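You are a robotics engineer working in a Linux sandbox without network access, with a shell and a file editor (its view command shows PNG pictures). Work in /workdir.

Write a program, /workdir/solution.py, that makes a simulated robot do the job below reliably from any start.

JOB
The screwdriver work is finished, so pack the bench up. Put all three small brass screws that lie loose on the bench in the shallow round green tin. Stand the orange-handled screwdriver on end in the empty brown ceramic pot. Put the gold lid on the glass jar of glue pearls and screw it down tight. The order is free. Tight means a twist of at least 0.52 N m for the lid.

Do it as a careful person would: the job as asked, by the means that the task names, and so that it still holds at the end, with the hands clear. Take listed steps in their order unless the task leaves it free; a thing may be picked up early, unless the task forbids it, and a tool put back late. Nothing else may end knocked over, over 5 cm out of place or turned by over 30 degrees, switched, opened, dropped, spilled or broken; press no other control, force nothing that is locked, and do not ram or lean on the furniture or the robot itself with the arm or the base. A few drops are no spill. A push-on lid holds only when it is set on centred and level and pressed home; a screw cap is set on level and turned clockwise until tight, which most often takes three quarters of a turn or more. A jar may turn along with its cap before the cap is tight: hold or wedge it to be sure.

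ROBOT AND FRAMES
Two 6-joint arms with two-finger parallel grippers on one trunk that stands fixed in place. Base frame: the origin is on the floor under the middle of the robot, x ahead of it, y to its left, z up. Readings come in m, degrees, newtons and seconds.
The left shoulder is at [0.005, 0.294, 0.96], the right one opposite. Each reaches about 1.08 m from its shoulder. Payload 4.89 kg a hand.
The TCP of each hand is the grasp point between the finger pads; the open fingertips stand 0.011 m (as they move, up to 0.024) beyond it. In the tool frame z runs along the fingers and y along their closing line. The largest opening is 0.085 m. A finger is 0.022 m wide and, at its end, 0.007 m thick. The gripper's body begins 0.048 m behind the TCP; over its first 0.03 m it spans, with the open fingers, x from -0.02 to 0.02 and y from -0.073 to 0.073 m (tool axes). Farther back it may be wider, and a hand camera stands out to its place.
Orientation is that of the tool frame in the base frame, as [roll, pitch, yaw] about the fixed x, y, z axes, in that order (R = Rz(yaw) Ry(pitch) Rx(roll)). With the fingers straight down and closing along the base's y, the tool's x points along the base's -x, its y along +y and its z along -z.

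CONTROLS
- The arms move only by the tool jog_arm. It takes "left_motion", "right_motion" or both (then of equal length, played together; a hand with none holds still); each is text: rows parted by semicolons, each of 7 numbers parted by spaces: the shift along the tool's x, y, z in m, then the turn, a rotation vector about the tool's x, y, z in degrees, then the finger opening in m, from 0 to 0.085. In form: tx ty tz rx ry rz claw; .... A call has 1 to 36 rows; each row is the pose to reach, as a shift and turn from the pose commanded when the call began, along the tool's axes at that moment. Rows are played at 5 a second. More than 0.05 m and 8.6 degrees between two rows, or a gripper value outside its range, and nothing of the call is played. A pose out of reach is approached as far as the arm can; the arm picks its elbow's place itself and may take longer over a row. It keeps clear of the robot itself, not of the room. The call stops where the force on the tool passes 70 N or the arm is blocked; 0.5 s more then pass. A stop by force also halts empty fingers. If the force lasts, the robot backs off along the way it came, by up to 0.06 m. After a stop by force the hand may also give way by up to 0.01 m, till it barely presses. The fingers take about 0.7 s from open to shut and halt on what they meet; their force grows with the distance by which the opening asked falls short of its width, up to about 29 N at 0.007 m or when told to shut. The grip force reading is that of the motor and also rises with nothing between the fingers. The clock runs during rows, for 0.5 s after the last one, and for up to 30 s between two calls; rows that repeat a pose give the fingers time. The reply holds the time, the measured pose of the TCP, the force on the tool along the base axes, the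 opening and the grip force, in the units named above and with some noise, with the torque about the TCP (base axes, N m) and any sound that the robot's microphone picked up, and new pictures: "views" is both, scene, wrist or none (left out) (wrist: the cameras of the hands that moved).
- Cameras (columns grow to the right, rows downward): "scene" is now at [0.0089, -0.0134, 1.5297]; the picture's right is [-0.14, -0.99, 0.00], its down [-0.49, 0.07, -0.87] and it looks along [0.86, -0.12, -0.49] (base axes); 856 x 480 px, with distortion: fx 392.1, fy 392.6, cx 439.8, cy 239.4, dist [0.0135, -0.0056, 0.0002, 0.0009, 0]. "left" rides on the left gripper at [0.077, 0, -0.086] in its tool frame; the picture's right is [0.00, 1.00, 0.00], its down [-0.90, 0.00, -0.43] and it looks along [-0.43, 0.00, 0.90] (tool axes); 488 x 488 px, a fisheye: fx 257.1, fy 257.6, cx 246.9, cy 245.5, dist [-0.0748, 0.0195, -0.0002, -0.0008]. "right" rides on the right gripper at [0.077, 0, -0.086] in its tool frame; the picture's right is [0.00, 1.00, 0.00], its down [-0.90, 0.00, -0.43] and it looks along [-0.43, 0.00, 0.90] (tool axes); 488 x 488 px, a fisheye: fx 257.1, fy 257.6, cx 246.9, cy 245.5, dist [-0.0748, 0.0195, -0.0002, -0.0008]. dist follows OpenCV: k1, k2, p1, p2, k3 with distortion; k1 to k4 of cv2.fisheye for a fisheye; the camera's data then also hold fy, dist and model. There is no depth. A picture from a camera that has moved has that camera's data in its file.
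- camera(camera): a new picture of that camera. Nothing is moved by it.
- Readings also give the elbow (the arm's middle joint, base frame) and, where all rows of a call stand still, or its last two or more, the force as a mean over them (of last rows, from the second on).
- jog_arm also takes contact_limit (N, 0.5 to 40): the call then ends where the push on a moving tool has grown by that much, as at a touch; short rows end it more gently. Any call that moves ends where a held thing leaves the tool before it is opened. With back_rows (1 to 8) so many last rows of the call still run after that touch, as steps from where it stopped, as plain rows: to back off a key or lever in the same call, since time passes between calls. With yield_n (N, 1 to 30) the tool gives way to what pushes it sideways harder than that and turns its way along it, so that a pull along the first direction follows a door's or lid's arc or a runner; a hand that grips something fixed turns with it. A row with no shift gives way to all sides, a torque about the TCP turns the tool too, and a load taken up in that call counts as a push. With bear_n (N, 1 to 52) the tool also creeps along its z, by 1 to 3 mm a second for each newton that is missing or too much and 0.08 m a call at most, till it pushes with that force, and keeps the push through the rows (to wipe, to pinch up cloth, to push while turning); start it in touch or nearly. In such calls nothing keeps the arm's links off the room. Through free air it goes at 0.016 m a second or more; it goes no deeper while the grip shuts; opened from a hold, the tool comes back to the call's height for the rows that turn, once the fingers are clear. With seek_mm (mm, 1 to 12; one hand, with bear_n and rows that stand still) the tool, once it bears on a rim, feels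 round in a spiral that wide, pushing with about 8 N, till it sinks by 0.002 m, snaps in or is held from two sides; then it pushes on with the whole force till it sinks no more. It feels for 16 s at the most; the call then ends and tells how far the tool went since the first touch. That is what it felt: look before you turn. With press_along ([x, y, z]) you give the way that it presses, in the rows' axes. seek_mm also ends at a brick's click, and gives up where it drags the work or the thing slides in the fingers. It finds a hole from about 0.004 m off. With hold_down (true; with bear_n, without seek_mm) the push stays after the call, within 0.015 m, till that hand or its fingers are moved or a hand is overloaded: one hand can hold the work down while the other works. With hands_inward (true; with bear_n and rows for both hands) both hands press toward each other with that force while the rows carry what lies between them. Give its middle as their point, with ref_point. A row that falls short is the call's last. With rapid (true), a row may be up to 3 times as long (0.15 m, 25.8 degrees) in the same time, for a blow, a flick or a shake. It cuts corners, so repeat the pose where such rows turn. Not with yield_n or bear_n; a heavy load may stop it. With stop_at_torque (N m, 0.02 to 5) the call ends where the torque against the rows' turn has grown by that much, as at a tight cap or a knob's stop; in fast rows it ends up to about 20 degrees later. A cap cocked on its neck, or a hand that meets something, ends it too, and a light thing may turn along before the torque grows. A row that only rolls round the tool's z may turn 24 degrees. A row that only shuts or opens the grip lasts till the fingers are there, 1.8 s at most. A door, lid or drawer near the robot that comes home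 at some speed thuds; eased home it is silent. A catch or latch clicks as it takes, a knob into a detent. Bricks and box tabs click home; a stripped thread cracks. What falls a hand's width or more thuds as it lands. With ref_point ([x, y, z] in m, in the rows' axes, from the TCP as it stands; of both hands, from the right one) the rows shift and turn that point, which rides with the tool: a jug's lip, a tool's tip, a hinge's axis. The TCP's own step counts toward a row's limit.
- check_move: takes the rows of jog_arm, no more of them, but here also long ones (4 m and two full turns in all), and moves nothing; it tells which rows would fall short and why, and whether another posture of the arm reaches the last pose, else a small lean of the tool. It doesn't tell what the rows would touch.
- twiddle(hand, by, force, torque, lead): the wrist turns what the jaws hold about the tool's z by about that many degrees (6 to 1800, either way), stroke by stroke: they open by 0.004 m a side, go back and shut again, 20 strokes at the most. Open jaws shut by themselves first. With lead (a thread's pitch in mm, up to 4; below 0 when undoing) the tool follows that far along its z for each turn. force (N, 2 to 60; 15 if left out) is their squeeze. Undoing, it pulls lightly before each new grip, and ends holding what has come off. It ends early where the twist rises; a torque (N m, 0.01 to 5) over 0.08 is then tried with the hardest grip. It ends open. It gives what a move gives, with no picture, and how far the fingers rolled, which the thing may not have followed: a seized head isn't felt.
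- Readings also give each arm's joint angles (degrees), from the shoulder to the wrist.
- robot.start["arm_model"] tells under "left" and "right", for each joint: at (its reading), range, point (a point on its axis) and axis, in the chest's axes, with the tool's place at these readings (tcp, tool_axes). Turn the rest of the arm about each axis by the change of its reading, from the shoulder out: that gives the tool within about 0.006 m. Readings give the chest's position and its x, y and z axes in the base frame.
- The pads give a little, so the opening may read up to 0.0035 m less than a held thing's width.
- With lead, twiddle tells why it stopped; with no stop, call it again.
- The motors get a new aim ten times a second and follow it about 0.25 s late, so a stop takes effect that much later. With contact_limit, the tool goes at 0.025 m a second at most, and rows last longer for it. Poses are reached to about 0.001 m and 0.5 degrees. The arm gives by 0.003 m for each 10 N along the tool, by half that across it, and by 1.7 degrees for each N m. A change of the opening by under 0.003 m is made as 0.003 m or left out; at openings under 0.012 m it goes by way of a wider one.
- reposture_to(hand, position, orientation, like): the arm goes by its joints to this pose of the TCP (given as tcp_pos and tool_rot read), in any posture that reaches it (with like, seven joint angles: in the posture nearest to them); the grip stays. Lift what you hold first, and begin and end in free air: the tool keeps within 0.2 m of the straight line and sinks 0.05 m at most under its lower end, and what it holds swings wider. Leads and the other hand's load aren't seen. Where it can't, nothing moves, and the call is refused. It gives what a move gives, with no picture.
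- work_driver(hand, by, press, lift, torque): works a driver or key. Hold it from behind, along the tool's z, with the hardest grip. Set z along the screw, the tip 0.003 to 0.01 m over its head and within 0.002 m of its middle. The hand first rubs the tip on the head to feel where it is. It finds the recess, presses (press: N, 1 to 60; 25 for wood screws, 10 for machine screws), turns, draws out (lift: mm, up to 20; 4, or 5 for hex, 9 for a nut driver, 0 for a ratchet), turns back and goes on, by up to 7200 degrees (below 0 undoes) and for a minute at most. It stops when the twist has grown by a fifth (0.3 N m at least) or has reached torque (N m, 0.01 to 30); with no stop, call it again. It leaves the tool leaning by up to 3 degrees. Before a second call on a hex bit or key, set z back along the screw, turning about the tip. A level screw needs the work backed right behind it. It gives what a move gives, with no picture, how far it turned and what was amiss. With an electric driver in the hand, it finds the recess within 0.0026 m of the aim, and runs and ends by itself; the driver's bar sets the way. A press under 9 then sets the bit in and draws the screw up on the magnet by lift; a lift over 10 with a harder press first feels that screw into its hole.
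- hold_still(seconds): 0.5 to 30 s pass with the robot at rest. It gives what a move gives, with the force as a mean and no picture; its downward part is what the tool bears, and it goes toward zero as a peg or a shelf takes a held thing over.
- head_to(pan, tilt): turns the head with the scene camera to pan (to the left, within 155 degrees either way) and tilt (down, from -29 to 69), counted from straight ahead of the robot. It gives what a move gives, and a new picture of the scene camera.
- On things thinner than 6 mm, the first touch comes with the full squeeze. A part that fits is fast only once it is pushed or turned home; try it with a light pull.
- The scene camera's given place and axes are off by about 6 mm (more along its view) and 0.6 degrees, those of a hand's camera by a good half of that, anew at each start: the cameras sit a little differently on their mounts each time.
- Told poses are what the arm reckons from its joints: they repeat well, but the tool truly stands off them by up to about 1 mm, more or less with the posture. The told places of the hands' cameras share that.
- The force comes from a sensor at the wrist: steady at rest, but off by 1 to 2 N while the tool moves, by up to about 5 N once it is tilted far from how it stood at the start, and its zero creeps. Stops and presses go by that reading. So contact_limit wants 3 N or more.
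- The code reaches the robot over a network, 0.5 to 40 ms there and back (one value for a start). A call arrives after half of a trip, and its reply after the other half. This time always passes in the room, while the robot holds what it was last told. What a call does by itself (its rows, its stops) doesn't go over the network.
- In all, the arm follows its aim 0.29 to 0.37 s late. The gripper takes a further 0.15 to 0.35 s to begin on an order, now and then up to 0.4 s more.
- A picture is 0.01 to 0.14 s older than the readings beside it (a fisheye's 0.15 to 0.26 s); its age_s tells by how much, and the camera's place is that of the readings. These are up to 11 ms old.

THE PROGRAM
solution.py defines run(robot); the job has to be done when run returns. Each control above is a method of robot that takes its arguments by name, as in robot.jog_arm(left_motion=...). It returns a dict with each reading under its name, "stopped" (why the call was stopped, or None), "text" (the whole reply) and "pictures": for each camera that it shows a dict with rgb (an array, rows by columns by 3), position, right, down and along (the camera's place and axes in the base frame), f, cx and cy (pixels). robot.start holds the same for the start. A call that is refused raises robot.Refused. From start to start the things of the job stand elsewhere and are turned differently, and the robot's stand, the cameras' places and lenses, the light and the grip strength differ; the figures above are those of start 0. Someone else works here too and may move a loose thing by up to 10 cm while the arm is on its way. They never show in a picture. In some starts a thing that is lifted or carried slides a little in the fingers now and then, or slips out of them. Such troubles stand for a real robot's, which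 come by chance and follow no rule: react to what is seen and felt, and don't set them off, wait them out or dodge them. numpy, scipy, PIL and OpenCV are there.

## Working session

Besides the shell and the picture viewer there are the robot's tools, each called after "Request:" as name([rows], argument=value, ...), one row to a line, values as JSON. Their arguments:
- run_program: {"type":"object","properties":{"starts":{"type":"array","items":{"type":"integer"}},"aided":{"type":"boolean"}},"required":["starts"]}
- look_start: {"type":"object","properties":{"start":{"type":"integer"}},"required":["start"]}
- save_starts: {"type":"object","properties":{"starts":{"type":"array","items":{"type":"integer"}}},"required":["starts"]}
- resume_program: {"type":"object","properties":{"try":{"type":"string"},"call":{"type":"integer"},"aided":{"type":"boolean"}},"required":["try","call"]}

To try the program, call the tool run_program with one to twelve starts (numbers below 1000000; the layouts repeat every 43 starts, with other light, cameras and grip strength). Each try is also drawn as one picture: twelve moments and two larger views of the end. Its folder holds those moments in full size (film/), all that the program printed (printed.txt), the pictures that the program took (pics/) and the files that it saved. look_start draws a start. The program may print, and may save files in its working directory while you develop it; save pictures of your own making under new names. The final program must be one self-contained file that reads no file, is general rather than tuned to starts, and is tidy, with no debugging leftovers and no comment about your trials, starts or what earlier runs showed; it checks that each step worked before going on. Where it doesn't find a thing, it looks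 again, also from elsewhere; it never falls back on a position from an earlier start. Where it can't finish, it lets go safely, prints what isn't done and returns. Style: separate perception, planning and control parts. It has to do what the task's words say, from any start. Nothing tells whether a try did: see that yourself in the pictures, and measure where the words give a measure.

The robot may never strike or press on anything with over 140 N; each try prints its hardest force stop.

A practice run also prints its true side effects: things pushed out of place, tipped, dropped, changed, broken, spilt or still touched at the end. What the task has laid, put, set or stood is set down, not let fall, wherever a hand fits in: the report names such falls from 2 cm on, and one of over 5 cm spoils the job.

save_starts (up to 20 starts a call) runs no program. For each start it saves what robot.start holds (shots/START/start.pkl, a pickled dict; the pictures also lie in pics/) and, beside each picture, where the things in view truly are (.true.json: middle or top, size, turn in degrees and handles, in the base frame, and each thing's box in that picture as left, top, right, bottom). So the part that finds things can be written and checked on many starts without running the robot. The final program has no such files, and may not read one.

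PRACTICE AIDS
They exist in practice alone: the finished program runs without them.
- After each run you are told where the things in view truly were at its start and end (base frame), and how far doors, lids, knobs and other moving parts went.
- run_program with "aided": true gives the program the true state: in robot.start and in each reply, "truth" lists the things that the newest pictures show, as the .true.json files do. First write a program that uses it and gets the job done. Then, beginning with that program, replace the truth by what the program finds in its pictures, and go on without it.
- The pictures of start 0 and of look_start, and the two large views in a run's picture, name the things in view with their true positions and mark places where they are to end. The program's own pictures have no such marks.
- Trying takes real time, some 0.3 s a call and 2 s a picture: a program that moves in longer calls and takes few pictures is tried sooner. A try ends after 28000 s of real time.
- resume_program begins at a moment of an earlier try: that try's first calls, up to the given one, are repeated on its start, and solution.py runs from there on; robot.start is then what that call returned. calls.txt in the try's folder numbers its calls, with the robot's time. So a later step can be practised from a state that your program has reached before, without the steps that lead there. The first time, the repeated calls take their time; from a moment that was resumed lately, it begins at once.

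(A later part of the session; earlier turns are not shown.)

```bash
cd /workdir && cat src/22_kinds.py src/24_bench.py
```

```text
def green_cue(tones, cell):
    return ramp(-tones[..., 1], 0.16, 0.3)


def gold_cue(tones, cell):
    yellow = ramp(tones[..., 2], 0.04, 0.22) * ramp(-tones[..., 1], -0.14, -0.06)
    return np.maximum(yellow, tones[..., 3])


def hollow_cue(tones, cell):
    """Brown and in deep shade, with the shade's edge brought out."""
    light = tones[..., 0]
    shade = (ramp(-light, 0.3, 0.9) + ramp(blur(light, 0.003 / cell) - light, -0.12, 0.12)) / 2
    return shade * ramp(-np.abs(blur(tones[..., 1], 0.002 / cell)), -0.2, -0.1)


def orange_cue(tones, cell):
    return ramp(tones[..., 1], 0.1, 0.22)


def rubber_cue(tones, cell):
    return ramp(-tones[..., 2], 0.06, 0.14) * ramp(-tones[..., 0], 0.1, 0.35)


def speck_cue(tones, cell):
    """Whatever stands out from the surface around it in shade or hue."""
    coarse = cv2.resize(tones, None, fx=cell / 0.005, fy=cell / 0.005, interpolation=cv2.INTER_AREA)
    around = cv2.resize(cv2.medianBlur(coarse, 5), tones.shape[1::-1])
    light, _, yellow, _ = np.moveaxis(tones - around, -1, 0)
    return ramp(np.hypot(light / 0.4, yellow / 0.17), 0.25, 1.0)


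def brass_cue(tones, cell):
    """Specks that glint, or have a yellow close by that is purer than that of wood or stains."""
    window = np.ones((2 * round(0.0016 / cell) + 1,) * 2, np.uint8)
    light, red, yellow, glare = np.moveaxis(blur(tones, 0.0015 / cell), -1, 0)
    glint = glare + 0.25 * np.maximum(light - blur(light, 0.003 / cell) - 0.02, 0.0)
    golden = ramp(cv2.dilate(yellow - 1.8 * np.abs(red), window) + cv2.dilate(glint, window), -0.025, 0.03)
    return cv2.morphologyEx(speck_cue(tones, cell), cv2.MORPH_CLOSE, window) * golden


def clutter_cue(tones, cell):
    """Whatever is not plain bench top."""
    light, red, yellow, _ = np.moveaxis(tones, -1, 0)
    foreign = np.maximum(ramp(np.hypot(red, yellow), 0.08, 0.16), ramp(-light, 0.6, 1.0))
    return np.maximum(speck_cue(tones, cell), foreign)


def merge(views, grid, z, cues):
    """Each cue on the level plane at height z, averaged over the views."""
    points = grid.points(z)
    totals, weights = np.zeros((len(cues), *grid.shape), np.float32), np.full(grid.shape, 0.01, np.float32)
    for view in views:
        tones, seen = view.sample(points)
        weight = view.trust(points) * shrink(seen, 2)
        totals += [weight * cue(tones, grid.cell) for cue in cues]
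        weights += weight
    return dict(zip(cues, totals / weights))


@dataclass(frozen=True)
class Round:
    """A kind of upright round thing: its size, and the rings of a cue that mark it at some height.

    Each band is (inner radius, outer radius, weight). A full fit scores about 1.
    """
    name: str
    radius: float
    height: float
    hollow: bool
    marked_at: float
    cue: object
    bands: tuple
    least_fit: float

    def distance(self, local):
        aside = np.hypot(local[..., 0], local[..., 1]) - self.radius
        aside, above = np.abs(aside + 0.002) - 0.002 if self.hollow else aside, local[..., 2] - self.height
        return np.hypot(np.maximum(aside, 0), np.maximum(above, 0)) + np.minimum(np.maximum(aside, above), 0)

    def balls(self):
        ring = direction(np.arange(0.0, 360.0, 30.0)) * (self.radius - 0.007)
        heights = np.linspace(0.007, self.height - 0.007, math.ceil(self.height / 0.03))
        return np.array([[x, y, z, 0.007] for x, y, _ in ring for z in heights])

    def outline(self):
        ring = direction(np.arange(0.0, 360.0, 20.0)) * self.radius
        return np.vstack([ring, ring + self.height * UP])

    def _fits(self, views, grid, level):
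        half = math.ceil(max(outer for _, outer, _ in self.bands) / grid.cell) + 1
        radius = np.hypot(*np.mgrid[-half:half + 1, -half:half + 1]) * grid.cell
        rings = [ramp(np.minimum(radius - inner, outer - radius), -grid.cell / 2, grid.cell / 2)
                 for inner, outer, _ in self.bands]
        kernel = sum(ring / ring.sum() * weight for ring, (*_, weight) in zip(rings, self.bands))
        points = grid.points(level + self.marked_at)
        total, weights = np.zeros(grid.shape), np.full(grid.shape, 0.01)
        for view in views:
            tones, seen = view.sample(points)
            in_sight = cv2.filter2D(seen.astype(np.float32), -1, np.abs(kernel) / np.abs(kernel).sum())
            weight = view.trust(points) * ramp(in_sight, 0.5, 0.9) ** 2
            fit = cv2.filter2D(self.cue(tones, grid.cell) * seen, -1, kernel) / np.maximum(in_sight, 0.7)
            total, weights = total + weight * fit, weights + weight
        return total / weights

    def sightings(self, views, area, level, allowed):
        """Yields the best place for such a thing among the allowed cells, and the fit there."""
        rough = area.place(peak(self._fits(views, area, level) * allowed)[0], level)
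        close = Grid.around(rough, self.radius + 0.025, 0.0005)
        nearby = np.linalg.norm(close.points(level) - rough, axis=-1) < 0.008
        index, fit = peak(self._fits(views, close, level) * nearby)
        yield level_pose(close.place(index, level), 0.0), fit


@dataclass(frozen=True)
class Patch:
    """A strip on both sides of a long thing's axis, from `start` to `end` as seen from its middle."""
    cue: object
    start: float
    end: float
    outer: float
    inner: float = 0.0

    def mean(self, marks, grid, middles, heading):
        """The cue's mean over the strip, for each of the places given for the thing's middle."""
        along = np.linspace(self.start, self.end, 11)[1::2, None, None] * direction(heading)
        across = np.linspace(self.inner, self.outer, 5)[1::2, None] * direction(heading + 90.0)
        offsets = (along + np.vstack([-across, across])).reshape(-1, 3)
        where = grid.index(middles[:, None] + offsets)[..., ::-1].astype(np.float32)
        return cv2.remap(marks[self.cue], where, None, cv2.INTER_LINEAR).mean(axis=1)


@dataclass(frozen=True)
class Long:
    """A kind of long thing that lies flat: patches that must show their cue, and some that must not.

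    `spine` lists (place along the axis, radius); `blank` pairs each patch with its weight.
    """
    name: str
    length: float
    axis_height: float
    spine: tuple
    marked: tuple
    blank: tuple
    least_fit: float

    @property
    def height(self):
        return 2 * self.axis_height

    def balls(self):
        return np.array([[along, 0.0, self.axis_height, radius] for along, radius in self.spine])

    def distance(self, local):
        return np.min([np.linalg.norm(local - ball[:3], axis=-1) - ball[3] for ball in self.balls()], axis=0)

    def _fits(self, marks, grid, middles, headings):
        fits = []
        for heading in headings:
            marked = [patch.mean(marks, grid, middles, heading) for patch in self.marked]
            spoilt = sum(weight * patch.mean(marks, grid, middles, heading) for patch, weight in self.blank)
            fits.append((np.mean(marked, axis=0) + np.min(marked, axis=0)) / 2 - spoilt)
        return np.array(fits)

    def sightings(self, views, area, level, allowed):
        """Yields places for such a thing among the allowed cells, the best first, and their fits."""
        patches = self.marked + tuple(patch for patch, _ in self.blank)
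        marks = merge(views, area, level + self.axis_height, list({patch.cue for patch in patches}))
        marks = {cue: mark * allowed for cue, mark in marks.items()}
        promise = marks[next(patch.cue for patch in self.marked if patch.start < 0 < patch.end)].ravel()
        strongest = np.argsort(promise)[-30000:]
        middles = area.points(level).reshape(-1, 3)[strongest[promise[strongest] > 0.25]]
        if not len(middles):
            return
        step = math.degrees(0.005 / self.length)
        headings = np.arange(0.0, 360.0, step)
        fits = self._fits(marks, area, middles, headings)
        while len(middles):
            row, column = np.unravel_index(np.argmax(fits), fits.shape)
            places = Grid.around(middles[column], 0.003, 0.0005).points(level).reshape(-1, 3)
            turns = headings[row] + np.linspace(-step, step, 13)
            fine = self._fits(marks, area, places, turns)
            row, column = np.unravel_index(np.argmax(fine), fine.shape)
            frame = level_pose(places[column], turns[row])
            yield frame, float(fine[row, column])
            local = transform(np.linalg.inv(frame), area.points(level + self.axis_height))
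            taken = (np.abs(local[..., 0]) < self.length / 2 + 0.002) & (np.abs(local[..., 1]) < 0.005)
            marks = {cue: mark * ~taken for cue, mark in marks.items()}
            along, across, _ = transform(np.linalg.inv(frame), middles).T
            others = np.hypot(along / 0.8, across / 0.3) > self.length
            middles, fits = middles[others], fits[:, others]


TIN = Round("tin", 0.044, 0.02, True, 0.02, green_cue,
            ((0.0, 0.038, 0.3), (0.038, 0.044, 0.7), (0.044, 0.05, -0.7), (0.05, 0.06, -0.3)), 0.45)
POT = Round("pot", 0.03, 0.085, True, 0.085, hollow_cue,
            ((0.0, 0.023, 0.4), (0.023, 0.026, 0.9), (0.026, 0.029, -1.3)), 0.5)
JAR = Round("jar", 0.034, 0.108, False, 0.092, gold_cue,
            ((0.021, 0.0255, -0.7), (0.0258, 0.0288, 1.4), (0.029, 0.034, -0.7)), 0.33)
LID = Round("lid", 0.029, 0.015, False, 0.013, gold_cue,
            ((0.0, 0.025, 0.4), (0.025, 0.0285, 0.6), (0.0285, 0.032, -0.6), (0.032, 0.04, -0.4)), 0.38)
SHUT_JAR = replace(LID, name="jar", radius=0.034, height=0.115, marked_at=0.111)
FULL_POT = replace(POT, radius=0.04, height=0.21, hollow=False)
DRIVER = Long("screwdriver", 0.204, 0.0155,
              ((-0.087, 0.015), (-0.07, 0.017), (-0.053, 0.017), (-0.036, 0.015), (-0.022, 0.0135),
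               (-0.01, 0.0135), *((along, 0.005) for along in np.linspace(0.01, 0.098, 9))),
              (Patch(orange_cue, -0.102, -0.086, 0.013), Patch(rubber_cue, -0.085, -0.024, 0.013),
               Patch(orange_cue, -0.023, 0.001, 0.0125), Patch(speck_cue, 0.005, 0.1, 0.0025)),
              ((Patch(orange_cue, -0.084, -0.026, 0.02), 0.3), (Patch(orange_cue, 0.003, 0.012, 0.016), 0.3),
               (Patch(speck_cue, 0.02, 0.1, 0.012, 0.007), 0.4)), 0.33)
SCREW = Long("screw", 0.029, 0.004, ((-0.011, 0.0035), (-0.004, 0.0035), (0.003, 0.004), (0.01, 0.006)),
             (Patch(brass_cue, -0.013, -0.006, 0.0018), Patch(brass_cue, -0.006, 0.001, 0.0022),
              Patch(brass_cue, 0.001, 0.008, 0.0024), Patch(brass_cue, 0.008, 0.013, 0.0045)),
             ((Patch(clutter_cue, -0.016, 0.004, 0.009, 0.0055), 0.45),
              (Patch(clutter_cue, 0.004, 0.016, 0.011, 0.0075), 0.45),
              (Patch(clutter_cue, -0.024, -0.017, 0.004), 0.35), (Patch(clutter_cue, 0.017, 0.024, 0.004), 0.35),
              (Patch(clutter_cue, -0.025, 0.025, 0.022, 0.011), 0.6)), 0.2)


@dataclass(eq=False)
class Thing:
    """One thing of the job. Its frame lies under its middle, x along its axis (toward a tip or head)."""
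    kind: object
    frame: np.ndarray
    fit: float = 1.0

    @property
    def place(self):
        return self.frame[:3, 3]

    @property
    def heading(self):
        return heading_of(self.frame[:3, 0])

    @property
    def doubtful(self):
        """Stains and glints can pass for a screw with a poor fit."""
        return self.kind is SCREW and self.fit < 0.5

    def distance(self, points):
        return self.kind.distance(transform(np.linalg.inv(self.frame), points))


def sweep_heights(views, grid, level, tallest=0.1, step=0.003):
    """For each cell, the height at which the views' edges fall together; 0 where none do."""
    heights, points, plans = np.arange(0.0, tallest, step), grid.points(level), []
    for view in views:
        tones, seen = view.sample(points)
        detail = blur(tones[..., 0], 0.001 / grid.cell) - blur(tones[..., 0], 0.004 / grid.cell)
        detail /= np.sqrt(blur(detail ** 2, 0.005 / grid.cell) + 0.04 ** 2)
        weight = np.sqrt(view.trust(points)) * shrink(seen, 3)
        plans.append(np.dstack([detail * weight, weight]).astype(np.float32))
    agreement = []
    for height in heights:
        layers = []
        for view, plan in zip(views, plans):
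            eye = view.pose[:3, 3]
            scale = 1 - height / (eye[2] - level)
            toward_eye = np.column_stack([scale * np.eye(2), grid.index(eye)[::-1] * (1 - scale)])
            layers.append(cv2.warpAffine(plan, toward_eye, grid.shape[::-1]))
        pairs = blur(np.sum(layers, axis=0) ** 2 - np.sum(np.square(layers), axis=0), 0.006 / grid.cell)
        agreement.append(pairs[..., 0] / (pairs[..., 1] + 0.02))
    return np.where(np.max(agreement, axis=0) > 0.22, heights[np.argmax(agreement, axis=0)], 0.0)


def smooth_relief(heights, raised, cell):
    """Drops crumbs, fills gaps, and gives each raised cell the median height of those around it."""
    raised = ndimage.binary_opening(raised, np.ones((3, 3)))
    window, median = round(0.04 / cell), np.zeros(heights.shape)
    count = ndimage.uniform_filter(raised.astype(float), window)
    for height in np.unique(heights[raised]):
        as_high = ndimage.uniform_filter((raised & (heights >= height)).astype(float), window)
        median[as_high > 0.5 * count + 1e-6] = height
    filled = ndimage.binary_fill_holes(ndimage.binary_closing(raised, np.ones((window // 3,) * 2)))
    pieces, _ = ndimage.label(filled)
    return median * filled * (np.bincount(pieces.ravel())[pieces] * cell ** 2 > 0.0006)


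class Bench:
    """What is known of the bench: its top, the fixed clutter on it and the things of the job."""

    AREA = Grid.between((0.52, -0.72), (1.14, 0.56), 0.002)

    def __init__(self):
        self.level, self.edge = ROUGH_BENCH_HEIGHT, self.AREA.corner[0]
        self.relief = np.zeros(self.AREA.shape)
        self.things = []

    def all_of(self, kind):
        return [thing for thing in self.things if thing.kind.name == kind.name]

    def clearance(self, points, but=()):
        """Distance from the points to the nearest thing of the job."""
        distances = [thing.distance(points) for thing in self.things if thing not in but and not thing.doubtful]
        return np.min(distances + [np.ones(points.shape[:-1])], axis=0)

    def covered(self, points, margin):
        """Which points of the top lie under or within `margin` of a thing other than a screw."""
        covered = np.zeros(points.shape[:-1], bool)
        for thing in self.things:
            if isinstance(thing.kind, Round):
                covered |= np.linalg.norm((points - thing.place)[..., :2], axis=-1) < thing.kind.radius + margin
            elif thing.kind is DRIVER:
                covered |= thing.distance(points + DRIVER.axis_height * UP) < margin
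        return covered

    def relief_at(self, points):
        return ndimage.map_coordinates(self.relief, np.moveaxis(self.AREA.index(points), -1, 0), order=0)

    def pitfalls(self, points, but):
        """How bad it would be to drop something at the points: off the edge, into a vessel, among clutter."""
        harm = 3.0 * ramp(self.edge - points[..., 0], -0.05, 0.0) + 0.3 * (self.relief_at(points) > 0)
        for thing in self.things:
            if isinstance(thing.kind, Round) and thing.kind is not TIN and thing not in but:
                aside = np.linalg.norm((points - thing.place)[..., :2], axis=-1) - thing.kind.radius
                harm += 3.0 * ramp(-aside, -0.04, -0.01)
        return harm

    def calibrate(self, views):
        self.level = calibrate(views, self.AREA.with_cell(0.001), self.level)

    def map_clutter(self, views):
        points, cell = self.AREA.points(self.level), self.AREA.cell
        clutter = merge(views, self.AREA, self.level, [clutter_cue])[clutter_cue]
        in_view = np.any([view.sample(points)[1] for view in views], axis=0)
        self.edge = points[np.argmax(np.median(np.where(in_view, clutter, 1.0), axis=1) < 0.3), 0, 0]
        heights = sweep_heights(views, self.AREA, self.level)
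        raised = (heights > 0.005) & (blur(clutter, 0.006 / cell) > 0.22) & (points[..., 0] > self.edge + 0.03)
        self.relief = smooth_relief(heights, raised & ~self.covered(points, 0.015), cell)

    def sight(self, views, kind, near=None, within=0.0):
        """The things of this kind that the views show, anywhere or within a distance of a point."""
        if near is None:
            area = self.AREA.with_cell(0.001) if kind is SCREW else self.AREA
        else:
            area = Grid.around(near, within + (DRIVER.length / 2 if kind is DRIVER else 0.06), 0.001)
        points = area.points(self.level)
        allowed = np.ones(area.shape, bool)
        if kind is SCREW:
            allowed = (points[..., 0] > self.edge + 0.002) & ~self.covered(points, 0.004)
            outlines = [thing.place + thing.kind.outline() for thing in self.things if isinstance(thing.kind, Round)]
            views = [view.without(outlines) for view in views]
        found = []
        for frame, fit in itertools.islice(kind.sightings(views, area, self.level, allowed), 10 if kind is SCREW else 1):
            on_top = kind is not SCREW or self.relief_at(frame[None, :3, 3])[0] < 0.015
            if fit > kind.least_fit and on_top and (near is None or apart(frame[:3, 3], near) < within):
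                found.append(Thing(kind, frame, fit))
        return sorted(found, key=lambda thing: -thing.fit)

    def find_things(self, views, lifted):
        """Models the bench anew. `lifted` counts what has been taken up, and so may be in its place by now."""
        self.things = []
        tin, pot, jar, lid, driver = (self.sight(views, kind) for kind in (TIN, POT, JAR, LID, DRIVER))
        shut = self.sight(views, SHUT_JAR) if lifted[LID.name] else []
        if shut and (not lid or shut[0].fit > lid[0].fit):
            jar, lid = shut, []
        if pot and lifted[DRIVER.name] and collar_shows(pot[0], views):
            pot[0].kind, driver = FULL_POT, []
        self.things = tin + pot + jar + lid + driver
        self.map_clutter(views)
        self.things += self.sight(views, SCREW)[:5]

    def relocate(self, thing, view):
        """Corrects a thing's place from a close view."""
        found = self.sight([view], thing.kind, thing.place, 0.03 if thing.kind is SCREW else 0.018)
        if not found or found[0].fit < 0.33:
            raise Trouble(f"the {thing.kind.name} does not show where it was expected")
        thing.frame, thing.fit = found[0].frame, found[0].fit


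def screws_in(tin, view):
    """How many screws lie in the tin, and points that cover them."""
    grid = Grid.around(tin.place, TIN.radius, 0.0005)
    points = grid.points(tin.place[2] + TIN_FLOOR + SCREW.axis_height)
    tones, seen = view.sample(points)
    eye = view.pose[:3, 3]
    at_rim = points + (eye - points) * (tin.place[2] + TIN.height - points[..., 2:]) / (eye[2] - points[..., 2:])
    inside = np.maximum(*(np.linalg.norm((p - tin.place)[..., :2], axis=-1) for p in (points, at_rim))) < 0.04
    brass = seen & inside & (blur(green_cue(tones, grid.cell), 1.5) < 0.5)
    pieces, _ = ndimage.label(ndimage.binary_closing(brass, np.ones((5, 5))))
    shares = np.bincount(pieces.ravel()) * grid.cell ** 2 / SCREW_AREA
    shares[0] = 0.0
    return sum(max(1, round(share)) for share in shares if share > 0.3), points[shares[pieces] > 0.3][::5]


def orange_area(point, radius, view):
    """How much orange the view shows around a point, and what share of that spot is in sight."""
    toward = unit(view.pose[:3, 3] - point)
    across = unit(np.cross(toward, [0.01, 0.0, 1.0]))
    a, b = np.mgrid[-radius:radius:0.001, -radius:radius:0.001][..., None]
    tones, seen = view.sample(point + a * across + b * np.cross(toward, across))
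    return np.sum(orange_cue(tones, 0.001) * seen) * 0.001 ** 2, seen.mean()


def collar_shows(pot, views):
    """Whether the screwdriver's orange collar shows in the pot's mouth."""
    mouth = pot.place + (POT.height + 0.013) * UP
    areas, in_sight = np.transpose([orange_area(mouth, 0.03, view) for view in views])
    distances = np.array([np.linalg.norm(view.pose[:3, 3] - mouth) for view in views])
    return np.average(areas, weights=(in_sight / distances) ** 4 + 1e-9) > 0.00015


def butt_shows(frame, view):
    """Whether the orange butt of a screwdriver with this frame shows in the view."""
    return orange_area(transform(frame, [[-0.093, 0.0, DRIVER.axis_height]])[0], 0.014, view)[0] > 0.00012
```

```bash
cd /workdir && cat src/30_arm.py src/38_grasps.py
```

```text
# ======================================================================================
# Planning
# ======================================================================================

TURNING_JOINTS = [0, 1, 3, 4, 5, 6]
PARKED = np.array([-48.0, -12.0, 84.0, 72.0, 90.0, -48.0])
SIDEWAYS = np.array([-20.0, -20.0, 100.0, -20.0, -90.0, 0.0])
FOREARM = slice(8, 12)
TRUNK_FRONT = 0.12
HOVER = 0.06
HOLD_HOVER = 0.09
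TRAVEL_HEIGHT = 0.17
COLLAR = -0.007
LID_GRIP = 0.0215
LID_SEAT = 0.0995
JAR_GRIP = 0.085
JAR_HOLD = 0.05
REGRIP_OPENING = 0.07


class Arm:
    """Closed-form kinematics of one six-joint arm, for batches of postures or poses."""

    def __init__(self, start, side):
        model, chest = start["arm_model"][side], np.array(start["chest position"])
        point = np.array(model["point"])[TURNING_JOINTS] + chest
        axis = np.array(model["axis"])[TURNING_JOINTS]
        reach = np.array(model["tcp"]) + chest - point[4]
        self.mirror = 1 if side == "left" else -1
        self.base = point[0]
        self.upper = np.linalg.norm(np.cross(point[2] - point[1], axis[1]))
        self.fore = np.linalg.norm(np.cross(point[3] - point[2], axis[1]))
        self.upper_offset = (point[1] - point[0]) @ axis[1]
        self.wrist_offset = (point[4] - point[0]) @ axis[1]
        self.wrist, self.tool = abs(reach @ axis[4]), abs(reach @ axis[5])
        self.limits = np.array(model["range"])[TURNING_JOINTS]

    def _chain(self, joints):
        angle = np.radians(joints)[..., None]
        out = direction(-self.mirror * joints[..., 0])
        across = np.cross(UP, out)

        def pitched(pitch):
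            return out * np.sin(pitch) + UP * np.cos(pitch)

        shoulder, bend, pitch, swing, spin = (angle[..., i, :] for i in range(1, 6))
        elbow = self.base + self.upper * pitched(shoulder)
        first = elbow + self.fore * pitched(shoulder + bend)
        second = first + self.wrist_offset * across
        link = pitched(shoulder + bend - pitch + np.pi / 2)
        third = second + self.wrist * link
        z = -pitched(shoulder + bend - pitch) * np.sin(swing) - self.mirror * across * np.cos(swing)
        x = -link * np.cos(spin) + self.mirror * np.cross(z, link) * np.sin(spin)
        return across, elbow, first, second, third, x, z

    def poses(self, joints):
        *_, third, x, z = self._chain(joints)
        poses = np.zeros(joints.shape[:-1] + (4, 4))
        poses[..., :3, :] = np.stack([x, np.cross(z, x), z, third + self.tool * z], axis=-1)
        poses[..., 3, 3] = 1.0
        return poses

    def link_balls(self, joints):
        """Centres (..., n, 3) and radii (n,) of balls that cover the links."""
        across, elbow, first, second, third, _, _ = self._chain(joints)
        shoulder, knee = self.base + self.upper_offset * across, elbow + self.upper_offset * across
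        centres = [shoulder + (knee - shoulder) * t for t in (0.4, 0.6, 0.8, 1.0)]
        centres += [elbow + (first - elbow) * t for t in np.linspace(0, 1, 8)]
        centres += [(first + second) / 2, second, (second + third) / 2, third]
        radii = [0.06] * 3 + [0.08, 0.08] + [0.05] * 6 + [0.062, 0.048, 0.064, 0.048, 0.064]
        return np.stack(centres, axis=-2), np.array(radii)

    def own_room(self, joints, opening):
        """The least gap between the hand and its own forearm, or between the wrist and the trunk."""
        links, radii = self.link_balls(joints)
        hand = hand_balls(opening)
        offsets = transform(self.poses(joints), hand[:, :3])[..., None, :] - links[..., None, FOREARM, :]
        to_forearm = np.linalg.norm(offsets, axis=-1) - hand[:, 3:] - radii[FOREARM]
        return np.minimum(to_forearm.min(axis=(-1, -2)) - 0.004, links[..., -1, 0] - radii[-1] - TRUNK_FRONT)

    def solve(self, poses, wrist=1):
        """Elbow-up joint angles for the poses, NaN where out of reach; `wrist` -1 flips the wrist."""
        x, z = poses[..., :3, 0], poses[..., :3, 2]
        centre = poses[..., :3, 3] - self.tool * z - self.base

        def dot(a, b):
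            return np.sum(a * b, axis=-1)

        with np.errstate(invalid="ignore"):
            heading = np.arctan2(centre[..., 1], centre[..., 0]) - np.arcsin(
                self.wrist_offset / np.hypot(centre[..., 0], centre[..., 1]))
            out = direction(np.degrees(heading))
            swing = wrist * np.arccos(np.clip(-self.mirror * dot(z, np.cross(UP, out)), -1, 1))
            dip = np.arctan2(-wrist * dot(z, out), -wrist * z[..., 2])
            link = out * np.cos(dip)[..., None] - UP * np.sin(dip)[..., None]
            end = centre - self.wrist * link
            ahead, above = dot(end, out), end[..., 2]
            bend = np.arccos((ahead ** 2 + above ** 2 - self.upper ** 2 - self.fore ** 2)
                             / (2 * self.upper * self.fore))
            shoulder = np.arctan2(ahead, above) - np.arctan2(
                self.fore * np.sin(bend), self.upper + self.fore * np.cos(bend))
            spin = np.arctan2(self.mirror * dot(x, np.cross(z, link)), -dot(x, link))
            joints = np.degrees(np.stack([-self.mirror * heading, shoulder, bend,
                                          shoulder + bend - dip, swing, spin], axis=-1))
            middle = self.limits.mean(axis=1)
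            return middle + wrap(joints - middle)

    def slack(self, joints):
        """Degrees left to the nearest joint limit or singular posture; negative if unusable."""
        to_limit = np.minimum(joints - self.limits[:, 0], self.limits[:, 1] - joints).min(axis=-1)
        to_singular = np.minimum(joints[..., 2] - 8.0, np.abs(joints[..., 4]) - 10.0)
        return np.nan_to_num(np.minimum(to_limit, to_singular) - 4.0, nan=-90.0)



@dataclass(frozen=True)
class Load:
    """A thing in a hand: its frame as seen from the tool, its width there, and where it was taken up."""
    thing: Thing
    local: np.ndarray
    width: float
    taken_at: np.ndarray

    @property
    def release_opening(self):
        return min(OPEN, 1.1 * self.width + 0.01)

    def balls(self):
        balls = self.thing.kind.balls()
        return np.column_stack([transform(self.local, balls[:, :3]), balls[:, 3]])


@dataclass(frozen=True)
class Grasp:
    """A way to take a thing, or a stack of them: pose, opening to come with, width once shut, and cost."""
    pose: np.ndarray
    opening: np.ndarray
    width: np.ndarray
    cost: np.ndarray

    def __getitem__(self, which):
        return Grasp(self.pose[which], self.opening[which], self.width[which], self.cost[which])

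    def load(self, thing):
        return Load(thing, np.linalg.inv(self.pose) @ thing.frame, self.width, self.pose)


def resting_poses(points, axes, openings, pinch_depth, gap):
    """Poses that pinch over the points, with the lowest corner of a finger `gap` above them."""
    tips = np.array([fingertip(opening) for opening in openings])
    slope_x, slope_y, slope_z = np.moveaxis(axes[:, 2], -1, 0)
    pinch = np.column_stack([-0.009 * np.clip(slope_x / 0.35, -1, 1), np.zeros(len(tips)), tips - pinch_depth])
    poses = pose_holding(points, axes, pinch)
    lowest = slope_z * tips - 0.011 * np.abs(slope_x) - (openings / 2 + 0.007) * np.abs(slope_y)
    poses[:, 2, 3] = points[..., 2] + gap - lowest
    return poses


def screw_grasps(screw):
    """With the fingertips down on the bench: best upright and from the sides, just under the head.

    Fingers that close askew swing the screw round; they do that best at its middle.
    """
    skew, along, half_turn, lean, roll, slack = combinations_of(
        (0, 10, -10, 20, -20, 32, -32, 43, -43, 52, -52, 62, -62, 75, -75, 90), (0.014, 0.009, 0.0, -0.005, -0.011),
        (0, 180), np.arange(-48.0, 33.0, 8.0), (0, 5, -5, 10, -10), (0.007, 0.0035))
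    places, radii = np.transpose(SCREW.spine)
    aside = np.abs((places - along[:, None]) * np.sin(np.radians(skew))[:, None]) + radii
    openings = np.ceil((aside.max(axis=1) + slack) / 0.002) * 0.004
    points = screw.place + along[:, None] * screw.frame[:3, 0]
    poses = resting_poses(points, tool_axes(screw.heading + skew + half_turn, lean, roll), openings, 0.003, 0.0)
    off_best = np.abs(along - 0.009 * (np.abs(skew) < 45)) / 0.02
    costs = (np.interp(np.abs(skew), (0, 20, 43, 62, 90), (0.0, 0.4, 1.4, 2.0, 4.5)) + (lean / 32) ** 2
             + np.abs(roll / 7) ** 3 + off_best * np.where(lean, 3.0, 1.0) + 0.7 * (slack < 0.005))
    return Grasp(poses, openings, np.full(len(poses), 0.008), costs)[(np.abs(skew) < 45) | (along == 0)]


def driver_grasps(driver):
    """At the collar, leaning toward the butt so that the hand still points down once it is upright."""
    lean, roll, opening = combinations_of(np.arange(15.0, 46.0, 5.0), np.arange(-20.0, 21.0, 10.0), (0.055, 0.043))
    about_axis = Rotation.from_rotvec(roll[:, None] * driver.frame[:3, 0], degrees=True).as_matrix()
    axes = about_axis @ tool_axes(driver.heading, -lean)
    collar = driver.place + COLLAR * driver.frame[:3, 0]
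    poses = pose_holding(collar + DRIVER.axis_height * UP, axes, [0.0, 0.0, 0.012])
    above_bench = resting_poses(collar, axes, np.minimum(opening, 0.03), 0.0, 0.002)[:, 2, 3]
    poses = backed(poses, np.maximum((above_bench - poses[:, 2, 3]) / -axes[:, 2, 2], 0.0)[:, None])
    costs = ((lean - 27) / 12) ** 2 + (roll / 12) ** 2 + 0.5 * (opening < 0.05)
    return Grasp(poses, opening, np.full(len(poses), 0.028), costs)


def round_grasps(thing, height):
    """Across a round thing from above, with the TCP at this height over its foot."""
    heading, lean = combinations_of(np.arange(0.0, 360.0, 10.0), np.arange(-24.0, 25.0, 6.0))
    poses = make_pose(thing.place + height * UP, tool_axes(heading, lean))
    widths = np.full(len(poses), 2 * thing.kind.radius - 0.001)
    return Grasp(poses, np.minimum(widths + 0.023, OPEN), widths, (lean / 8) ** 2)


def grasps_for(thing):
    if thing.kind is SCREW:
        return screw_grasps(thing)
    if thing.kind is DRIVER:
        return driver_grasps(thing)
    return round_grasps(thing, LID_GRIP if thing.kind is LID else JAR_GRIP)


@dataclass(frozen=True)
class Goals:
    """Frames in which a thing may end and their costs, in or on a target or on the bare bench.

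    It is lowered there from `rise` above, and counts as set down if it touches within `leeway`.
    """
    frames: np.ndarray
    costs: np.ndarray
    rise: float
    leeway: float
    target: Thing = None


def bench_goals(places, headings=(0.0,)):
    frames = np.array([level_pose(place, heading) for place in places for heading in headings])
    return Goals(frames, np.zeros(len(frames)), 0.015, 0.006)


def tin_goals(tin, taken):
    """Places on the tin's floor, along a radius, where the fingers keep off the points that are taken."""
    bearing, half_turn, offset = combinations_of(np.arange(0.0, 360.0, 20.0), (0, 180), (0.015, 0.004))
    places = tin.place + TIN_FLOOR * UP + offset[:, None] * direction(bearing)
    frames = np.array([level_pose(place, heading) for place, heading in zip(places, bearing + half_turn)])
    local = transform(np.linalg.inv(frames), taken)
    gaps = np.max(np.abs(local[..., :2]) - (0.015, 0.024), axis=-1).min(axis=-1, initial=1.0)
    return Goals(frames, 2.0 * ramp(-gaps, -0.004, 0.008) + 0.5 * (offset < 0.01), 0.03, 0.0125, tin)


def jar_goals(jar):
    """The lid on the jar's neck."""
    frames = np.array([level_pose(jar.place + LID_SEAT * UP, heading) for heading in np.arange(0.0, 360.0, 10.0)])
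    return Goals(frames, np.zeros(len(frames)), 0.022, 0.004, jar)


def pot_goals(pot):
    """The screwdriver upright, its butt on the pot's floor."""
    middle = pot.place + (POT_FLOOR + DRIVER.length / 2) * UP
    axes = np.array([turn(UP, heading) @ turn(LEFT, -90.0) for heading in np.arange(0.0, 360.0, 10.0)])
    frames = pose_holding(middle, axes, DRIVER.axis_height * UP)
    return Goals(frames, np.zeros(len(frames)), POT.height + 0.01, 0.02, pot)


@dataclass(frozen=True)
class Capping:
    """One hand holds the jar in pose `hold`; the other turns the lid in strokes of `sweep` from `heading`."""
    holder: object
    hold: np.ndarray
    turner: object
    heading: float
    sweep: float
    cost: float
```

```bash
cd /workdir && cat src/40_planner.py src/50_control.py
```

```text
class Planner:
    """Chooses poses and ways that the arms can reach and that keep clear of everything known."""

    VOXEL = 0.004

    def __init__(self, bench, hands):
        self.bench, self.hands = bench, hands
        self.relief, self.field = None, None
        self.shunned = []

    def _clutter_distance(self, points):
        if self.relief is not self.bench.relief:
            self.relief = self.bench.relief
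            skip = round(self.VOXEL / Bench.AREA.cell)
            free = self.relief[::skip, ::skip, None] <= np.arange(0.0, 0.16, self.VOXEL)
            free[-1, 0, 0] = False
            self.field = (ndimage.distance_transform_edt(free) - 0.5) * self.VOXEL
        index = (points - [*Bench.AREA.corner, self.bench.level]) / self.VOXEL
        return ndimage.map_coordinates(self.field, np.moveaxis(index, -1, 0), order=1, mode="nearest")

    @staticmethod
    def body(hand, joints, opening, load=None):
        """Balls that cover the arm, hand and load, and which of them may come down to the bench."""
        tips = np.vstack([finger_balls(opening)] + ([load.balls()] if load else []))
        tool = np.vstack([tips, hand_balls(opening)])
        links, link_radii = hand.arm.link_balls(joints)
        centres = np.concatenate([transform(hand.arm.poses(joints), tool[:, :3]), links], axis=-2)
        radii = np.concatenate([tool[:, 3], link_radii])
        return centres, radii, np.arange(len(radii)) < len(tips)

    def room(self, hand, joints, opening, load=None, but=(), other_body=None):
        """The least gap between the arm in each of these postures and anything but the things `but`.

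        The other arm counts as it stands now, unless its body is given.
        """
        centres, radii, may_touch = self.body(hand, joints, opening, load)
        gaps = np.minimum.reduce([centres[..., 2] - self.bench.level + 0.016 * may_touch,
                                  self._clutter_distance(centres),
                                  self.bench.clearance(centres, (*but, load and load.thing))]) - radii
        if other_body is None:
            other = next(each for each in self.hands if each is not hand)
            other_body = self.body(other, other.joints, other.width, other.load)
        low, high = centres.min(axis=(0, 1)) - 0.12, centres.max(axis=(0, 1)) + 0.12
        for centre, radius in zip(*other_body[:2]):
            if np.all((low < centre) & (centre < high)):
                gaps = np.minimum(gaps, np.linalg.norm(centres - centre, axis=-1) - radii - radius)
        return np.minimum(gaps.min(axis=-1), hand.arm.own_room(joints, opening))

    def strain(self, hand, stages, opening, wrist=1, margin=0.014, overlap=0.004, **surroundings):
        """The cost of passing through the stages, for each of many ways; infinite where it can't be done.

        The models are drawn large, so a little overlap (in all, or in each stage) is costly but allowed.
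        """
        joints = hand.arm.solve(np.stack(stages, axis=1), wrist)
        slack = hand.arm.slack(joints).min(axis=1)
        usable = (slack > 0) & (np.abs(np.diff(joints, axis=1)).max(axis=(1, 2), initial=0) < 90)
        costs = np.full(len(slack), np.inf)
        if usable.any():
            room = self.room(hand, joints[usable].reshape(-1, 6), opening, **surroundings).reshape(-1, len(stages))
            least = room.min(axis=1)
            tightness = (np.maximum(margin - least, 0) / 0.007) ** 2 + (np.minimum(least + 0.003, 0) / 0.002) ** 2
            costs[usable] = np.where(np.all(room + overlap > 0, axis=1), tightness, np.inf)
        return costs + (np.maximum(12 - slack, 0) / 12) ** 2

    @staticmethod
    def _travel(hand, poses):
        return np.nan_to_num(np.abs(hand.arm.solve(poses) - hand.joints).max(axis=-1)) / 250

    def shun(self, grasp, penalty):
        """Makes grasps like this one dearer from now on."""
        self.shunned.append((grasp.pose, penalty))

    def _grasp_costs(self, hand, thing, grasps):
        costs = grasps.cost + self._travel(hand, backed(grasps.pose, HOVER))
        by_feel = dict(margin=0.01, overlap=np.array([0.012, 0.012, 0.0])) if thing.kind is SCREW else {}
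        for opening in np.unique(grasps.opening):
            poses = grasps.pose[grasps.opening == opening]
            stages = [poses, backed(poses, HOVER / 2), backed(poses, HOVER)]
            costs[grasps.opening == opening] += self.strain(hand, stages, opening, but=(thing,), **by_feel)
        for pose, penalty in self.shunned:
            costs += penalty * (np.linalg.norm((grasps.pose - pose) * [1, 1, 1, 10], axis=(1, 2)) < 0.35)
        return costs

    def _release_costs(self, hand, load, goals):
        poses = goals.frames @ np.linalg.inv(load.local)
        in_tin = goals.target is not None and goals.target.kind is TIN
        near = dict(but=(load.thing,) if in_tin else (load.thing, goals.target), margin=0.006 if in_tin else 0.014)
        lowering = [shifted(poses, 0.004 * UP), shifted(poses, goals.rise * UP)]
        leaving = [backed(poses, HOVER / 3), backed(poses, HOVER)]
        return poses, goals.costs + np.maximum(self.strain(hand, lowering, load.release_opening, load=load, **near),
                                               self.strain(hand, leaving, load.release_opening, **near))

    def transfer(self, thing, goals):
        """The best hand and grasp for taking the thing to one of the goals, or None."""
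        grasps, best, least = grasps_for(thing), None, np.inf
        batches = np.array_split(np.argsort(grasps.cost), math.ceil(len(grasps.cost) / 500))
        for batch, hand in itertools.product((grasps[numbers] for numbers in batches), self.hands):
            if batch.cost[0] >= least:
                break
            costs, workable = self._grasp_costs(hand, thing, batch), 0
            for number in np.argsort(costs):
                if costs[number] >= least or workable >= 15:
                    break
                cost = costs[number] + self._release_costs(hand, batch[number].load(thing), goals)[1].min()
                workable += cost < np.inf
                if cost < least:
                    best, least = (hand, replace(batch[number], cost=cost)), cost
        return best

    def release(self, hand, goals):
        """The pose in which the hand best lets go of its load."""
        poses, costs = self._release_costs(hand, hand.load, goals)
        if not np.isfinite(costs).any():
            raise Trouble(f"there is no way to set the {hand.load.thing.kind.name} down there")
        return poses[np.argmin(costs + self._travel(hand, poses))]

    def peek(self, hand, hover):
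        """A pose beside the hover from which the hand's camera sees past the load."""
        shifts = np.array([0.0, 0.02, 0.035, 0.05])
        poses = shifted(hover, -shifts[:, None] * at_height(hover[:3, 0], 0.0))
        return poses[np.argmin(self.strain(hand, [poses], hand.width, margin=0.008, load=hand.load) - 40 * shifts)]

    def vantage(self, hand, point, height, heading=None):
        """The cost and pose of the best look down on a point from this height."""
        headings, lean, pull = combinations_of(
            np.arange(0.0, 360.0, 10.0), (0.0, -12.0, -24.0), np.arange(0.0, 0.26, 0.02))
        eyes = at_height(point, self.bench.level + height) - pull[:, None] * direction(
            heading_of(point - hand.arm.base))
        axes = tool_axes(headings, lean)
        poses = pose_holding(eyes, axes, CAMERA_PLACE)
        sight = np.einsum("nji,nj->ni", axes, at_height(point, self.bench.level) - eyes)
        toward_fingers = np.degrees(np.arctan2(-sight[:, 0], sight[:, 2]))
        detour = self._travel(hand, poses) if heading is None else np.abs(wrap(headings - heading)) / 25
        costs = self.strain(hand, [poses, shifted(poses, -0.02 * UP)], OPEN) + detour + pull / 0.04 - lean / 20
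        costs += np.maximum(np.abs(toward_fingers - 3) - 15, 0) / 4
        return costs.min(), poses[np.argmin(costs)]

    def capping(self, jar, but=()):
        """The best way to hold the jar where it stands and turn its lid, or None."""
        headings = np.arange(0.0, 360.0, 10.0)
        caps = make_pose(jar.place + (LID_SEAT + LID_GRIP - 0.004) * UP, tool_axes(headings))
        holds = backed(make_pose(jar.place + JAR_HOLD * UP, tool_axes(headings, -80.0)), 0.005)
        but, options = (jar, *but), []
        for holder, turner in itertools.permutations(self.hands):
            hold_costs = self.strain(holder, [holds, backed(holds, HOLD_HOVER / 2), backed(holds, HOLD_HOVER)], OPEN,
                                     wrist=-1, but=but, other_body=self.body(turner, PARKED, OPEN))
            for hold, hold_cost in zip(holds[np.isfinite(hold_costs)], hold_costs[np.isfinite(hold_costs)]):
                holding = self.body(holder, holder.arm.solve(hold, -1), 2 * JAR.radius)
                cap_costs = self.strain(turner, [caps, backed(caps, HOVER)], REGRIP_OPENING,
                                        but=but, other_body=holding)
                for steps, price in ((9, 0.0), (6, 0.7)):
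                    worst = np.max([np.roll(cap_costs, step) for step in range(steps + 1)], axis=0)
                    options.append(Capping(holder, hold, turner, headings[np.argmin(worst)], 10.0 * steps,
                                           hold_cost + worst.min() + price))
        return min((option for option in options if option.cost < np.inf), key=lambda option: option.cost,
                   default=None)

    def free_places(self, thing, margin):
        """Places in reach of both arms with a margin of bare bench around them, the nearest first."""
        grid = Grid.between((self.bench.edge + 0.07, -0.15), (max(0.8, self.bench.edge + 0.11), 0.3), 0.03)
        places = grid.points(self.bench.level).reshape(-1, 3)
        probes = places + 0.01 * UP
        clear = np.minimum(self.bench.clearance(probes, (thing,)), self._clutter_distance(probes)) > margin
        return sorted(places[clear], key=lambda place: apart(place, thing.place))

    def work_place(self, jar, but=()):
        """Where the jar should stand to be screwed shut: where it is if that will do, else nearby."""
        best, least = None, np.inf
        for place in [jar.place] + self.free_places(jar, JAR.radius + 0.025):
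            distance = apart(place, jar.place)
            price = 1.5 + distance / 0.1 if distance else 0.0
            if price >= least:
                break
            capping = self.capping(Thing(jar.kind, level_pose(place, 0.0)), (jar, *but))
            if capping and price + capping.cost < least and (not distance or self.transfer(jar, bench_goals([place]))):
                best, least = place, price + capping.cost
        if best is None:
            raise Trouble("there is no place where both hands can work on the jar")
        return best

    def route(self, hand, goal, but=()):
        """Poses from where the hand stands to the goal, by the best way that keeps clear."""
        start, wrist, opening = hand.pose, hand.wrist, max(hand.opening, hand.width)
        ends = np.array([hand.joints, hand.arm.solve(goal, wrist)])
        if not np.isfinite(ends).all():
            raise Trouble(f"a pose is out of the {hand.side} arm's reach")
        start_room, goal_room = self.room(hand, ends, opening, hand.load, but)
        best, least = None, np.inf
        for poses in self._ways(hand, start, goal, ends, but):
            joints = hand.arm.solve(poses, wrist)
            steady = np.abs(np.diff(np.vstack([ends[0], joints]), axis=0)).max() < 30
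            if not steady or hand.arm.slack(joints).min() < min(0.0, *hand.arm.slack(ends)) - 1.0:
                continue
            from_start, from_goal = (np.linalg.norm(poses[:, :3, 3] - end[:3, 3], axis=1) for end in (start, goal))
            wanted = np.minimum(0.02, np.minimum(start_room + 0.12 * from_start, goal_room + 0.12 * from_goal))
            room = self.room(hand, joints, opening, hand.load, but)
            shortfall = (wanted - room).max()
            if shortfall < 0.003:
                return poses
            if shortfall < least and room.min() > min(0.004, start_room - 0.002, goal_room - 0.002):
                best, least = poses, shortfall
        if best is None:
            raise Trouble(f"there is no clear way for the {hand.side} arm")
        return best

    def _ways(self, hand, start, goal, ends, but):
        """Yields ways to the goal, the best first: up and back, across in a bow, and down again.

        Empty hands go high. Loads go low, and not over places where a slip would lose them.
        """
        (here, there), options = (start[:3, 3], goal[:3, 3]), []
        lowest, span = min(here[2], there[2]), apart(here, there)
        wished = lowest if hand.load or span < 0.06 else max(lowest, self.bench.level + TRAVEL_HEIGHT)
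        floors = {wished, *(lowest + lift for lift in (0.0, 0.02, 0.045, 0.08, 0.12, 0.17, 0.24))}
        bows = (0.0, 0.05, -0.05, 0.1, -0.1, 0.16, -0.16) if span > 0.06 else (0.0,)
        share = np.linspace(0.0, 1.0, 31)[:, None]
        aside = np.sin(np.pi * share) * direction(heading_of(there - here) + 90.0)
        for floor, pull, bow in itertools.product(floors, (0.0, 0.05, 0.11, 0.2), bows):
            first, second = (at_height(end, max(end[2], floor)) - pull * (apart(end, hand.arm.base) > 0.6)
                             * direction(heading_of(end - hand.arm.base)) for end in (here, there))
            track = first + share * (second - first) + bow * aside
            risk = self.bench.pitfalls(track, (hand.load.thing, *but)).mean() * span if hand.load else 0.0
            options.append((abs(floor - wished) + 0.4 * pull + 0.2 * abs(bow) + risk, track))
        turning = hand.arm.poses(np.linspace(*ends, 13))
        sweep = 12 * max(pose_gap(a, b)[1] for a, b in zip(turning, turning[1:]))
        step, swing = (0.02, 5.0) if hand.load else (0.035, 7.0)
        for _, track in sorted(options, key=lambda option: option[0]):
            length = 30 * np.linalg.norm(np.diff(track, axis=0), axis=1).max()
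            shares = np.linspace(0.0, 1.0, 1 + max(1, math.ceil(length / step), math.ceil(sweep / swing)))
            places = np.column_stack([np.interp(shares, share[:, 0], values) for values in track.T])
            across = make_pose(places, hand.arm.poses(np.linspace(*ends, len(shares)))[:, :3, :3])
            across[0, :3, :3], across[-1, :3, :3] = start[:3, :3], goal[:3, :3]
            yield np.concatenate([straight(start, across[0], step), across[1:], straight(across[-1], goal, step)])


# ======================================================================================
# Control
# ======================================================================================

ROWS_PER_CALL = 36
SHUT = 0.0
EMPTY = 0.002
TOUCH = 4.0
THREAD_PITCH = 3.5
SNUG_TWIST = 0.2
TIGHT_TWIST = 0.72
ENOUGH_TWIST = 0.6


class Rig:
    """The robot and its latest readings."""

    def __init__(self, robot):
        self.robot = robot
        self.readings = dict(robot.start)

    def call(self, control, **arguments):
        try:
            reply = getattr(self.robot, control)(**arguments)
        except self.robot.Refused as refusal:
            raise Trouble(f"{control} was refused: {refusal}") from refusal
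        self.readings.update(reply)
        return reply


class Hand:
    """Moves one arm and its gripper, and reads its sensors."""

    def __init__(self, rig, side):
        self.rig, self.side = rig, side
        self.arm = Arm(rig.robot.start, side)
        self.lens = Lens(rig.robot.start["pictures"][side])
        self.opening, self.load = OPEN, None

    def _reading(self, name):
        return self.rig.readings[f"{self.side}_{name}"]

    @property
    def pose(self):
        axes = Rotation.from_euler("xyz", self._reading("tool_rot"), degrees=True).as_matrix()
        return make_pose(self._reading("tcp_pos"), axes)

    @property
    def joints(self):
        return np.array(self._reading("joint angles"))[TURNING_JOINTS]

    @property
    def wrist(self):
        return 1 if self.joints[4] > 0 else -1

    @property
    def width(self):
        return self._reading("width")

    @property
    def holding(self):
        """Whether something keeps the fingers from closing as far as they were told."""
        return self.width > self.opening + EMPTY

    @property
    def twist(self):
        """The torque on the tool about the vertical."""
        return self._reading("torque")[2]

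    def look(self):
        return View(self.rig.call("camera", camera=self.side)["pictures"][self.side], self.lens, self.width)

    def _jog(self, poses, **options):
        local = np.linalg.inv(self.pose) @ poses
        rows = np.column_stack([local[:, :3, 3],
                                Rotation.from_matrix(local[:, :3, :3]).as_rotvec(degrees=True),
                                np.full(len(poses), self.opening)])
        text = ";".join(" ".join(f"{value:.5f}" for value in row) for row in rows)
        stopped = self.rig.call("jog_arm", **{f"{self.side}_motion": text}, **options)["stopped"] or ""
        if self.load and ("left the tool" in stopped or not self.holding):
            name = self.load.thing.kind.name
            self.let_go(lower_first=self.holding)
            raise Trouble(f"the {name} slipped out of the fingers")
        if stopped and "asked" not in stopped:
            raise Trouble(f"the {self.side} arm was stopped: {stopped}")
        return bool(stopped)

    def follow(self, poses, **options):
        """Plays the poses and comes to rest; True if a touch or twist that was asked for ended it."""
        poses = np.concatenate([poses, poses[-1:]])
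        for part in np.array_split(poses, math.ceil(len(poses) / ROWS_PER_CALL)):
            if self._jog(part, **options):
                return True
        length, angle = pose_gap(self.pose, poses[-1])
        if length > 0.015 or angle > 5.0:
            raise Trouble(f"the {self.side} arm fell short by {length:.3f} m, {angle:.0f} degrees")
        return False

    def move(self, pose, step=0.015):
        self.follow(straight(self.pose, pose, step))

    def settle(self, pose):
        """Takes out what a long move has left over."""
        for _ in range(2):
            length, angle = pose_gap(self.pose, pose)
            if length > 0.0012 or angle > 0.8:
                self.move(pose)

    def feel(self, pose):
        """Goes straight toward the pose, slowly at the end; True if it touched something on the way."""
        poses = straight(self.pose, pose, 0.0015)
        early, late = poses[:-12], poses[-12:]
        return self.follow(np.concatenate([early[2::3], late]), contact_limit=TOUCH)

    def press(self, force):
        """Keeps pushing along the fingers until the hand is moved again."""
        self._jog(np.array([self.pose] * 8), bear_n=force, hold_down=True)

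    def sense(self):
        """The force and the torque on the tool, as means over a few readings at rest."""
        readings = []
        for _ in range(4):
            self.rig.call("hold_still", seconds=0.5)
            readings.append([self._reading("contact_force"), self._reading("torque")])
        return np.mean(readings, axis=0)

    def set_opening(self, opening):
        self.opening = opening
        self._jog(np.array([self.pose] * 3))

    def grip(self, width, name):
        """Shuts the fingers on something that should have this width."""
        self.set_opening(SHUT)
        if abs(self.width - width) > 0.005:
            raise Trouble(f"the fingers shut to {self.width:.4f} m, which is not the {name}")

    def pinch(self):
        """Shuts the fingers by steps, so that a screw swings round between them or is held gently by its ends."""
        for opening in (*np.arange(min(self.opening - 0.006, 0.031), 0.012, -0.006), SHUT):
            self.set_opening(opening)
            if self.holding and (opening == SHUT or self._reading("grip_force") > 8.0):
                return
        raise Trouble("the fingers shut without the screw")

    def let_go(self, lower_first=False):
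        """Opens just enough to free the load, if need be after lowering it to a touch, and draws back."""
        load, self.load = self.load, None
        if lower_first:
            self.feel(shifted(self.pose, -0.2 * UP))
        self.set_opening(load.release_opening)
        self.move(backed(self.pose, HOVER), 0.008)

    def reposture(self, joints):
        pose = self.arm.poses(joints)
        like = np.zeros(7)
        like[TURNING_JOINTS] = joints
        angles = Rotation.from_matrix(pose[:3, :3]).as_euler("xyz", degrees=True)
        self.rig.call("reposture_to", hand=self.side, position=pose[:3, 3].tolist(),
                      orientation=angles.tolist(), like=like.tolist())
        if np.abs(self.joints - joints).max() > 10.0:
            raise Trouble(f"the {self.side} arm did not take up its posture")

    def spin(self, sweep):
        """Turns clockwise under a light push; True if a rising twist ended it."""
        poses = np.array([rolled(self.pose, angle) for angle in np.arange(3.0, sweep + 1.0, 3.0)])
        return self._jog(poses, bear_n=5.0, stop_at_torque=SNUG_TWIST)

    def unscrew(self, most):
        """Undoes the cap in the fingers; True if it has come off and is held."""
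        reply = self.rig.call("twiddle", hand=self.side, by=-most, force=40, torque=1.2, lead=-THREAD_PITCH)
        return "come off" in (reply["stopped"] or "")

    def wrench(self, sweep, step=2.0):
        """Turns clockwise in small steps until it is tight or the twist grows no more; returns the twist."""
        zero, twists = self.twist, [0.0]
        while len(twists) * step <= sweep and twists[-1] < TIGHT_TWIST:
            self._jog(np.array([rolled(self.pose, step)] * 3))
            twists.append(self.twist - zero)
            if len(twists) > 6 and max(twists[-5:]) < max(twists[:-5]) + 0.02:
                break
        return max(twists)
```

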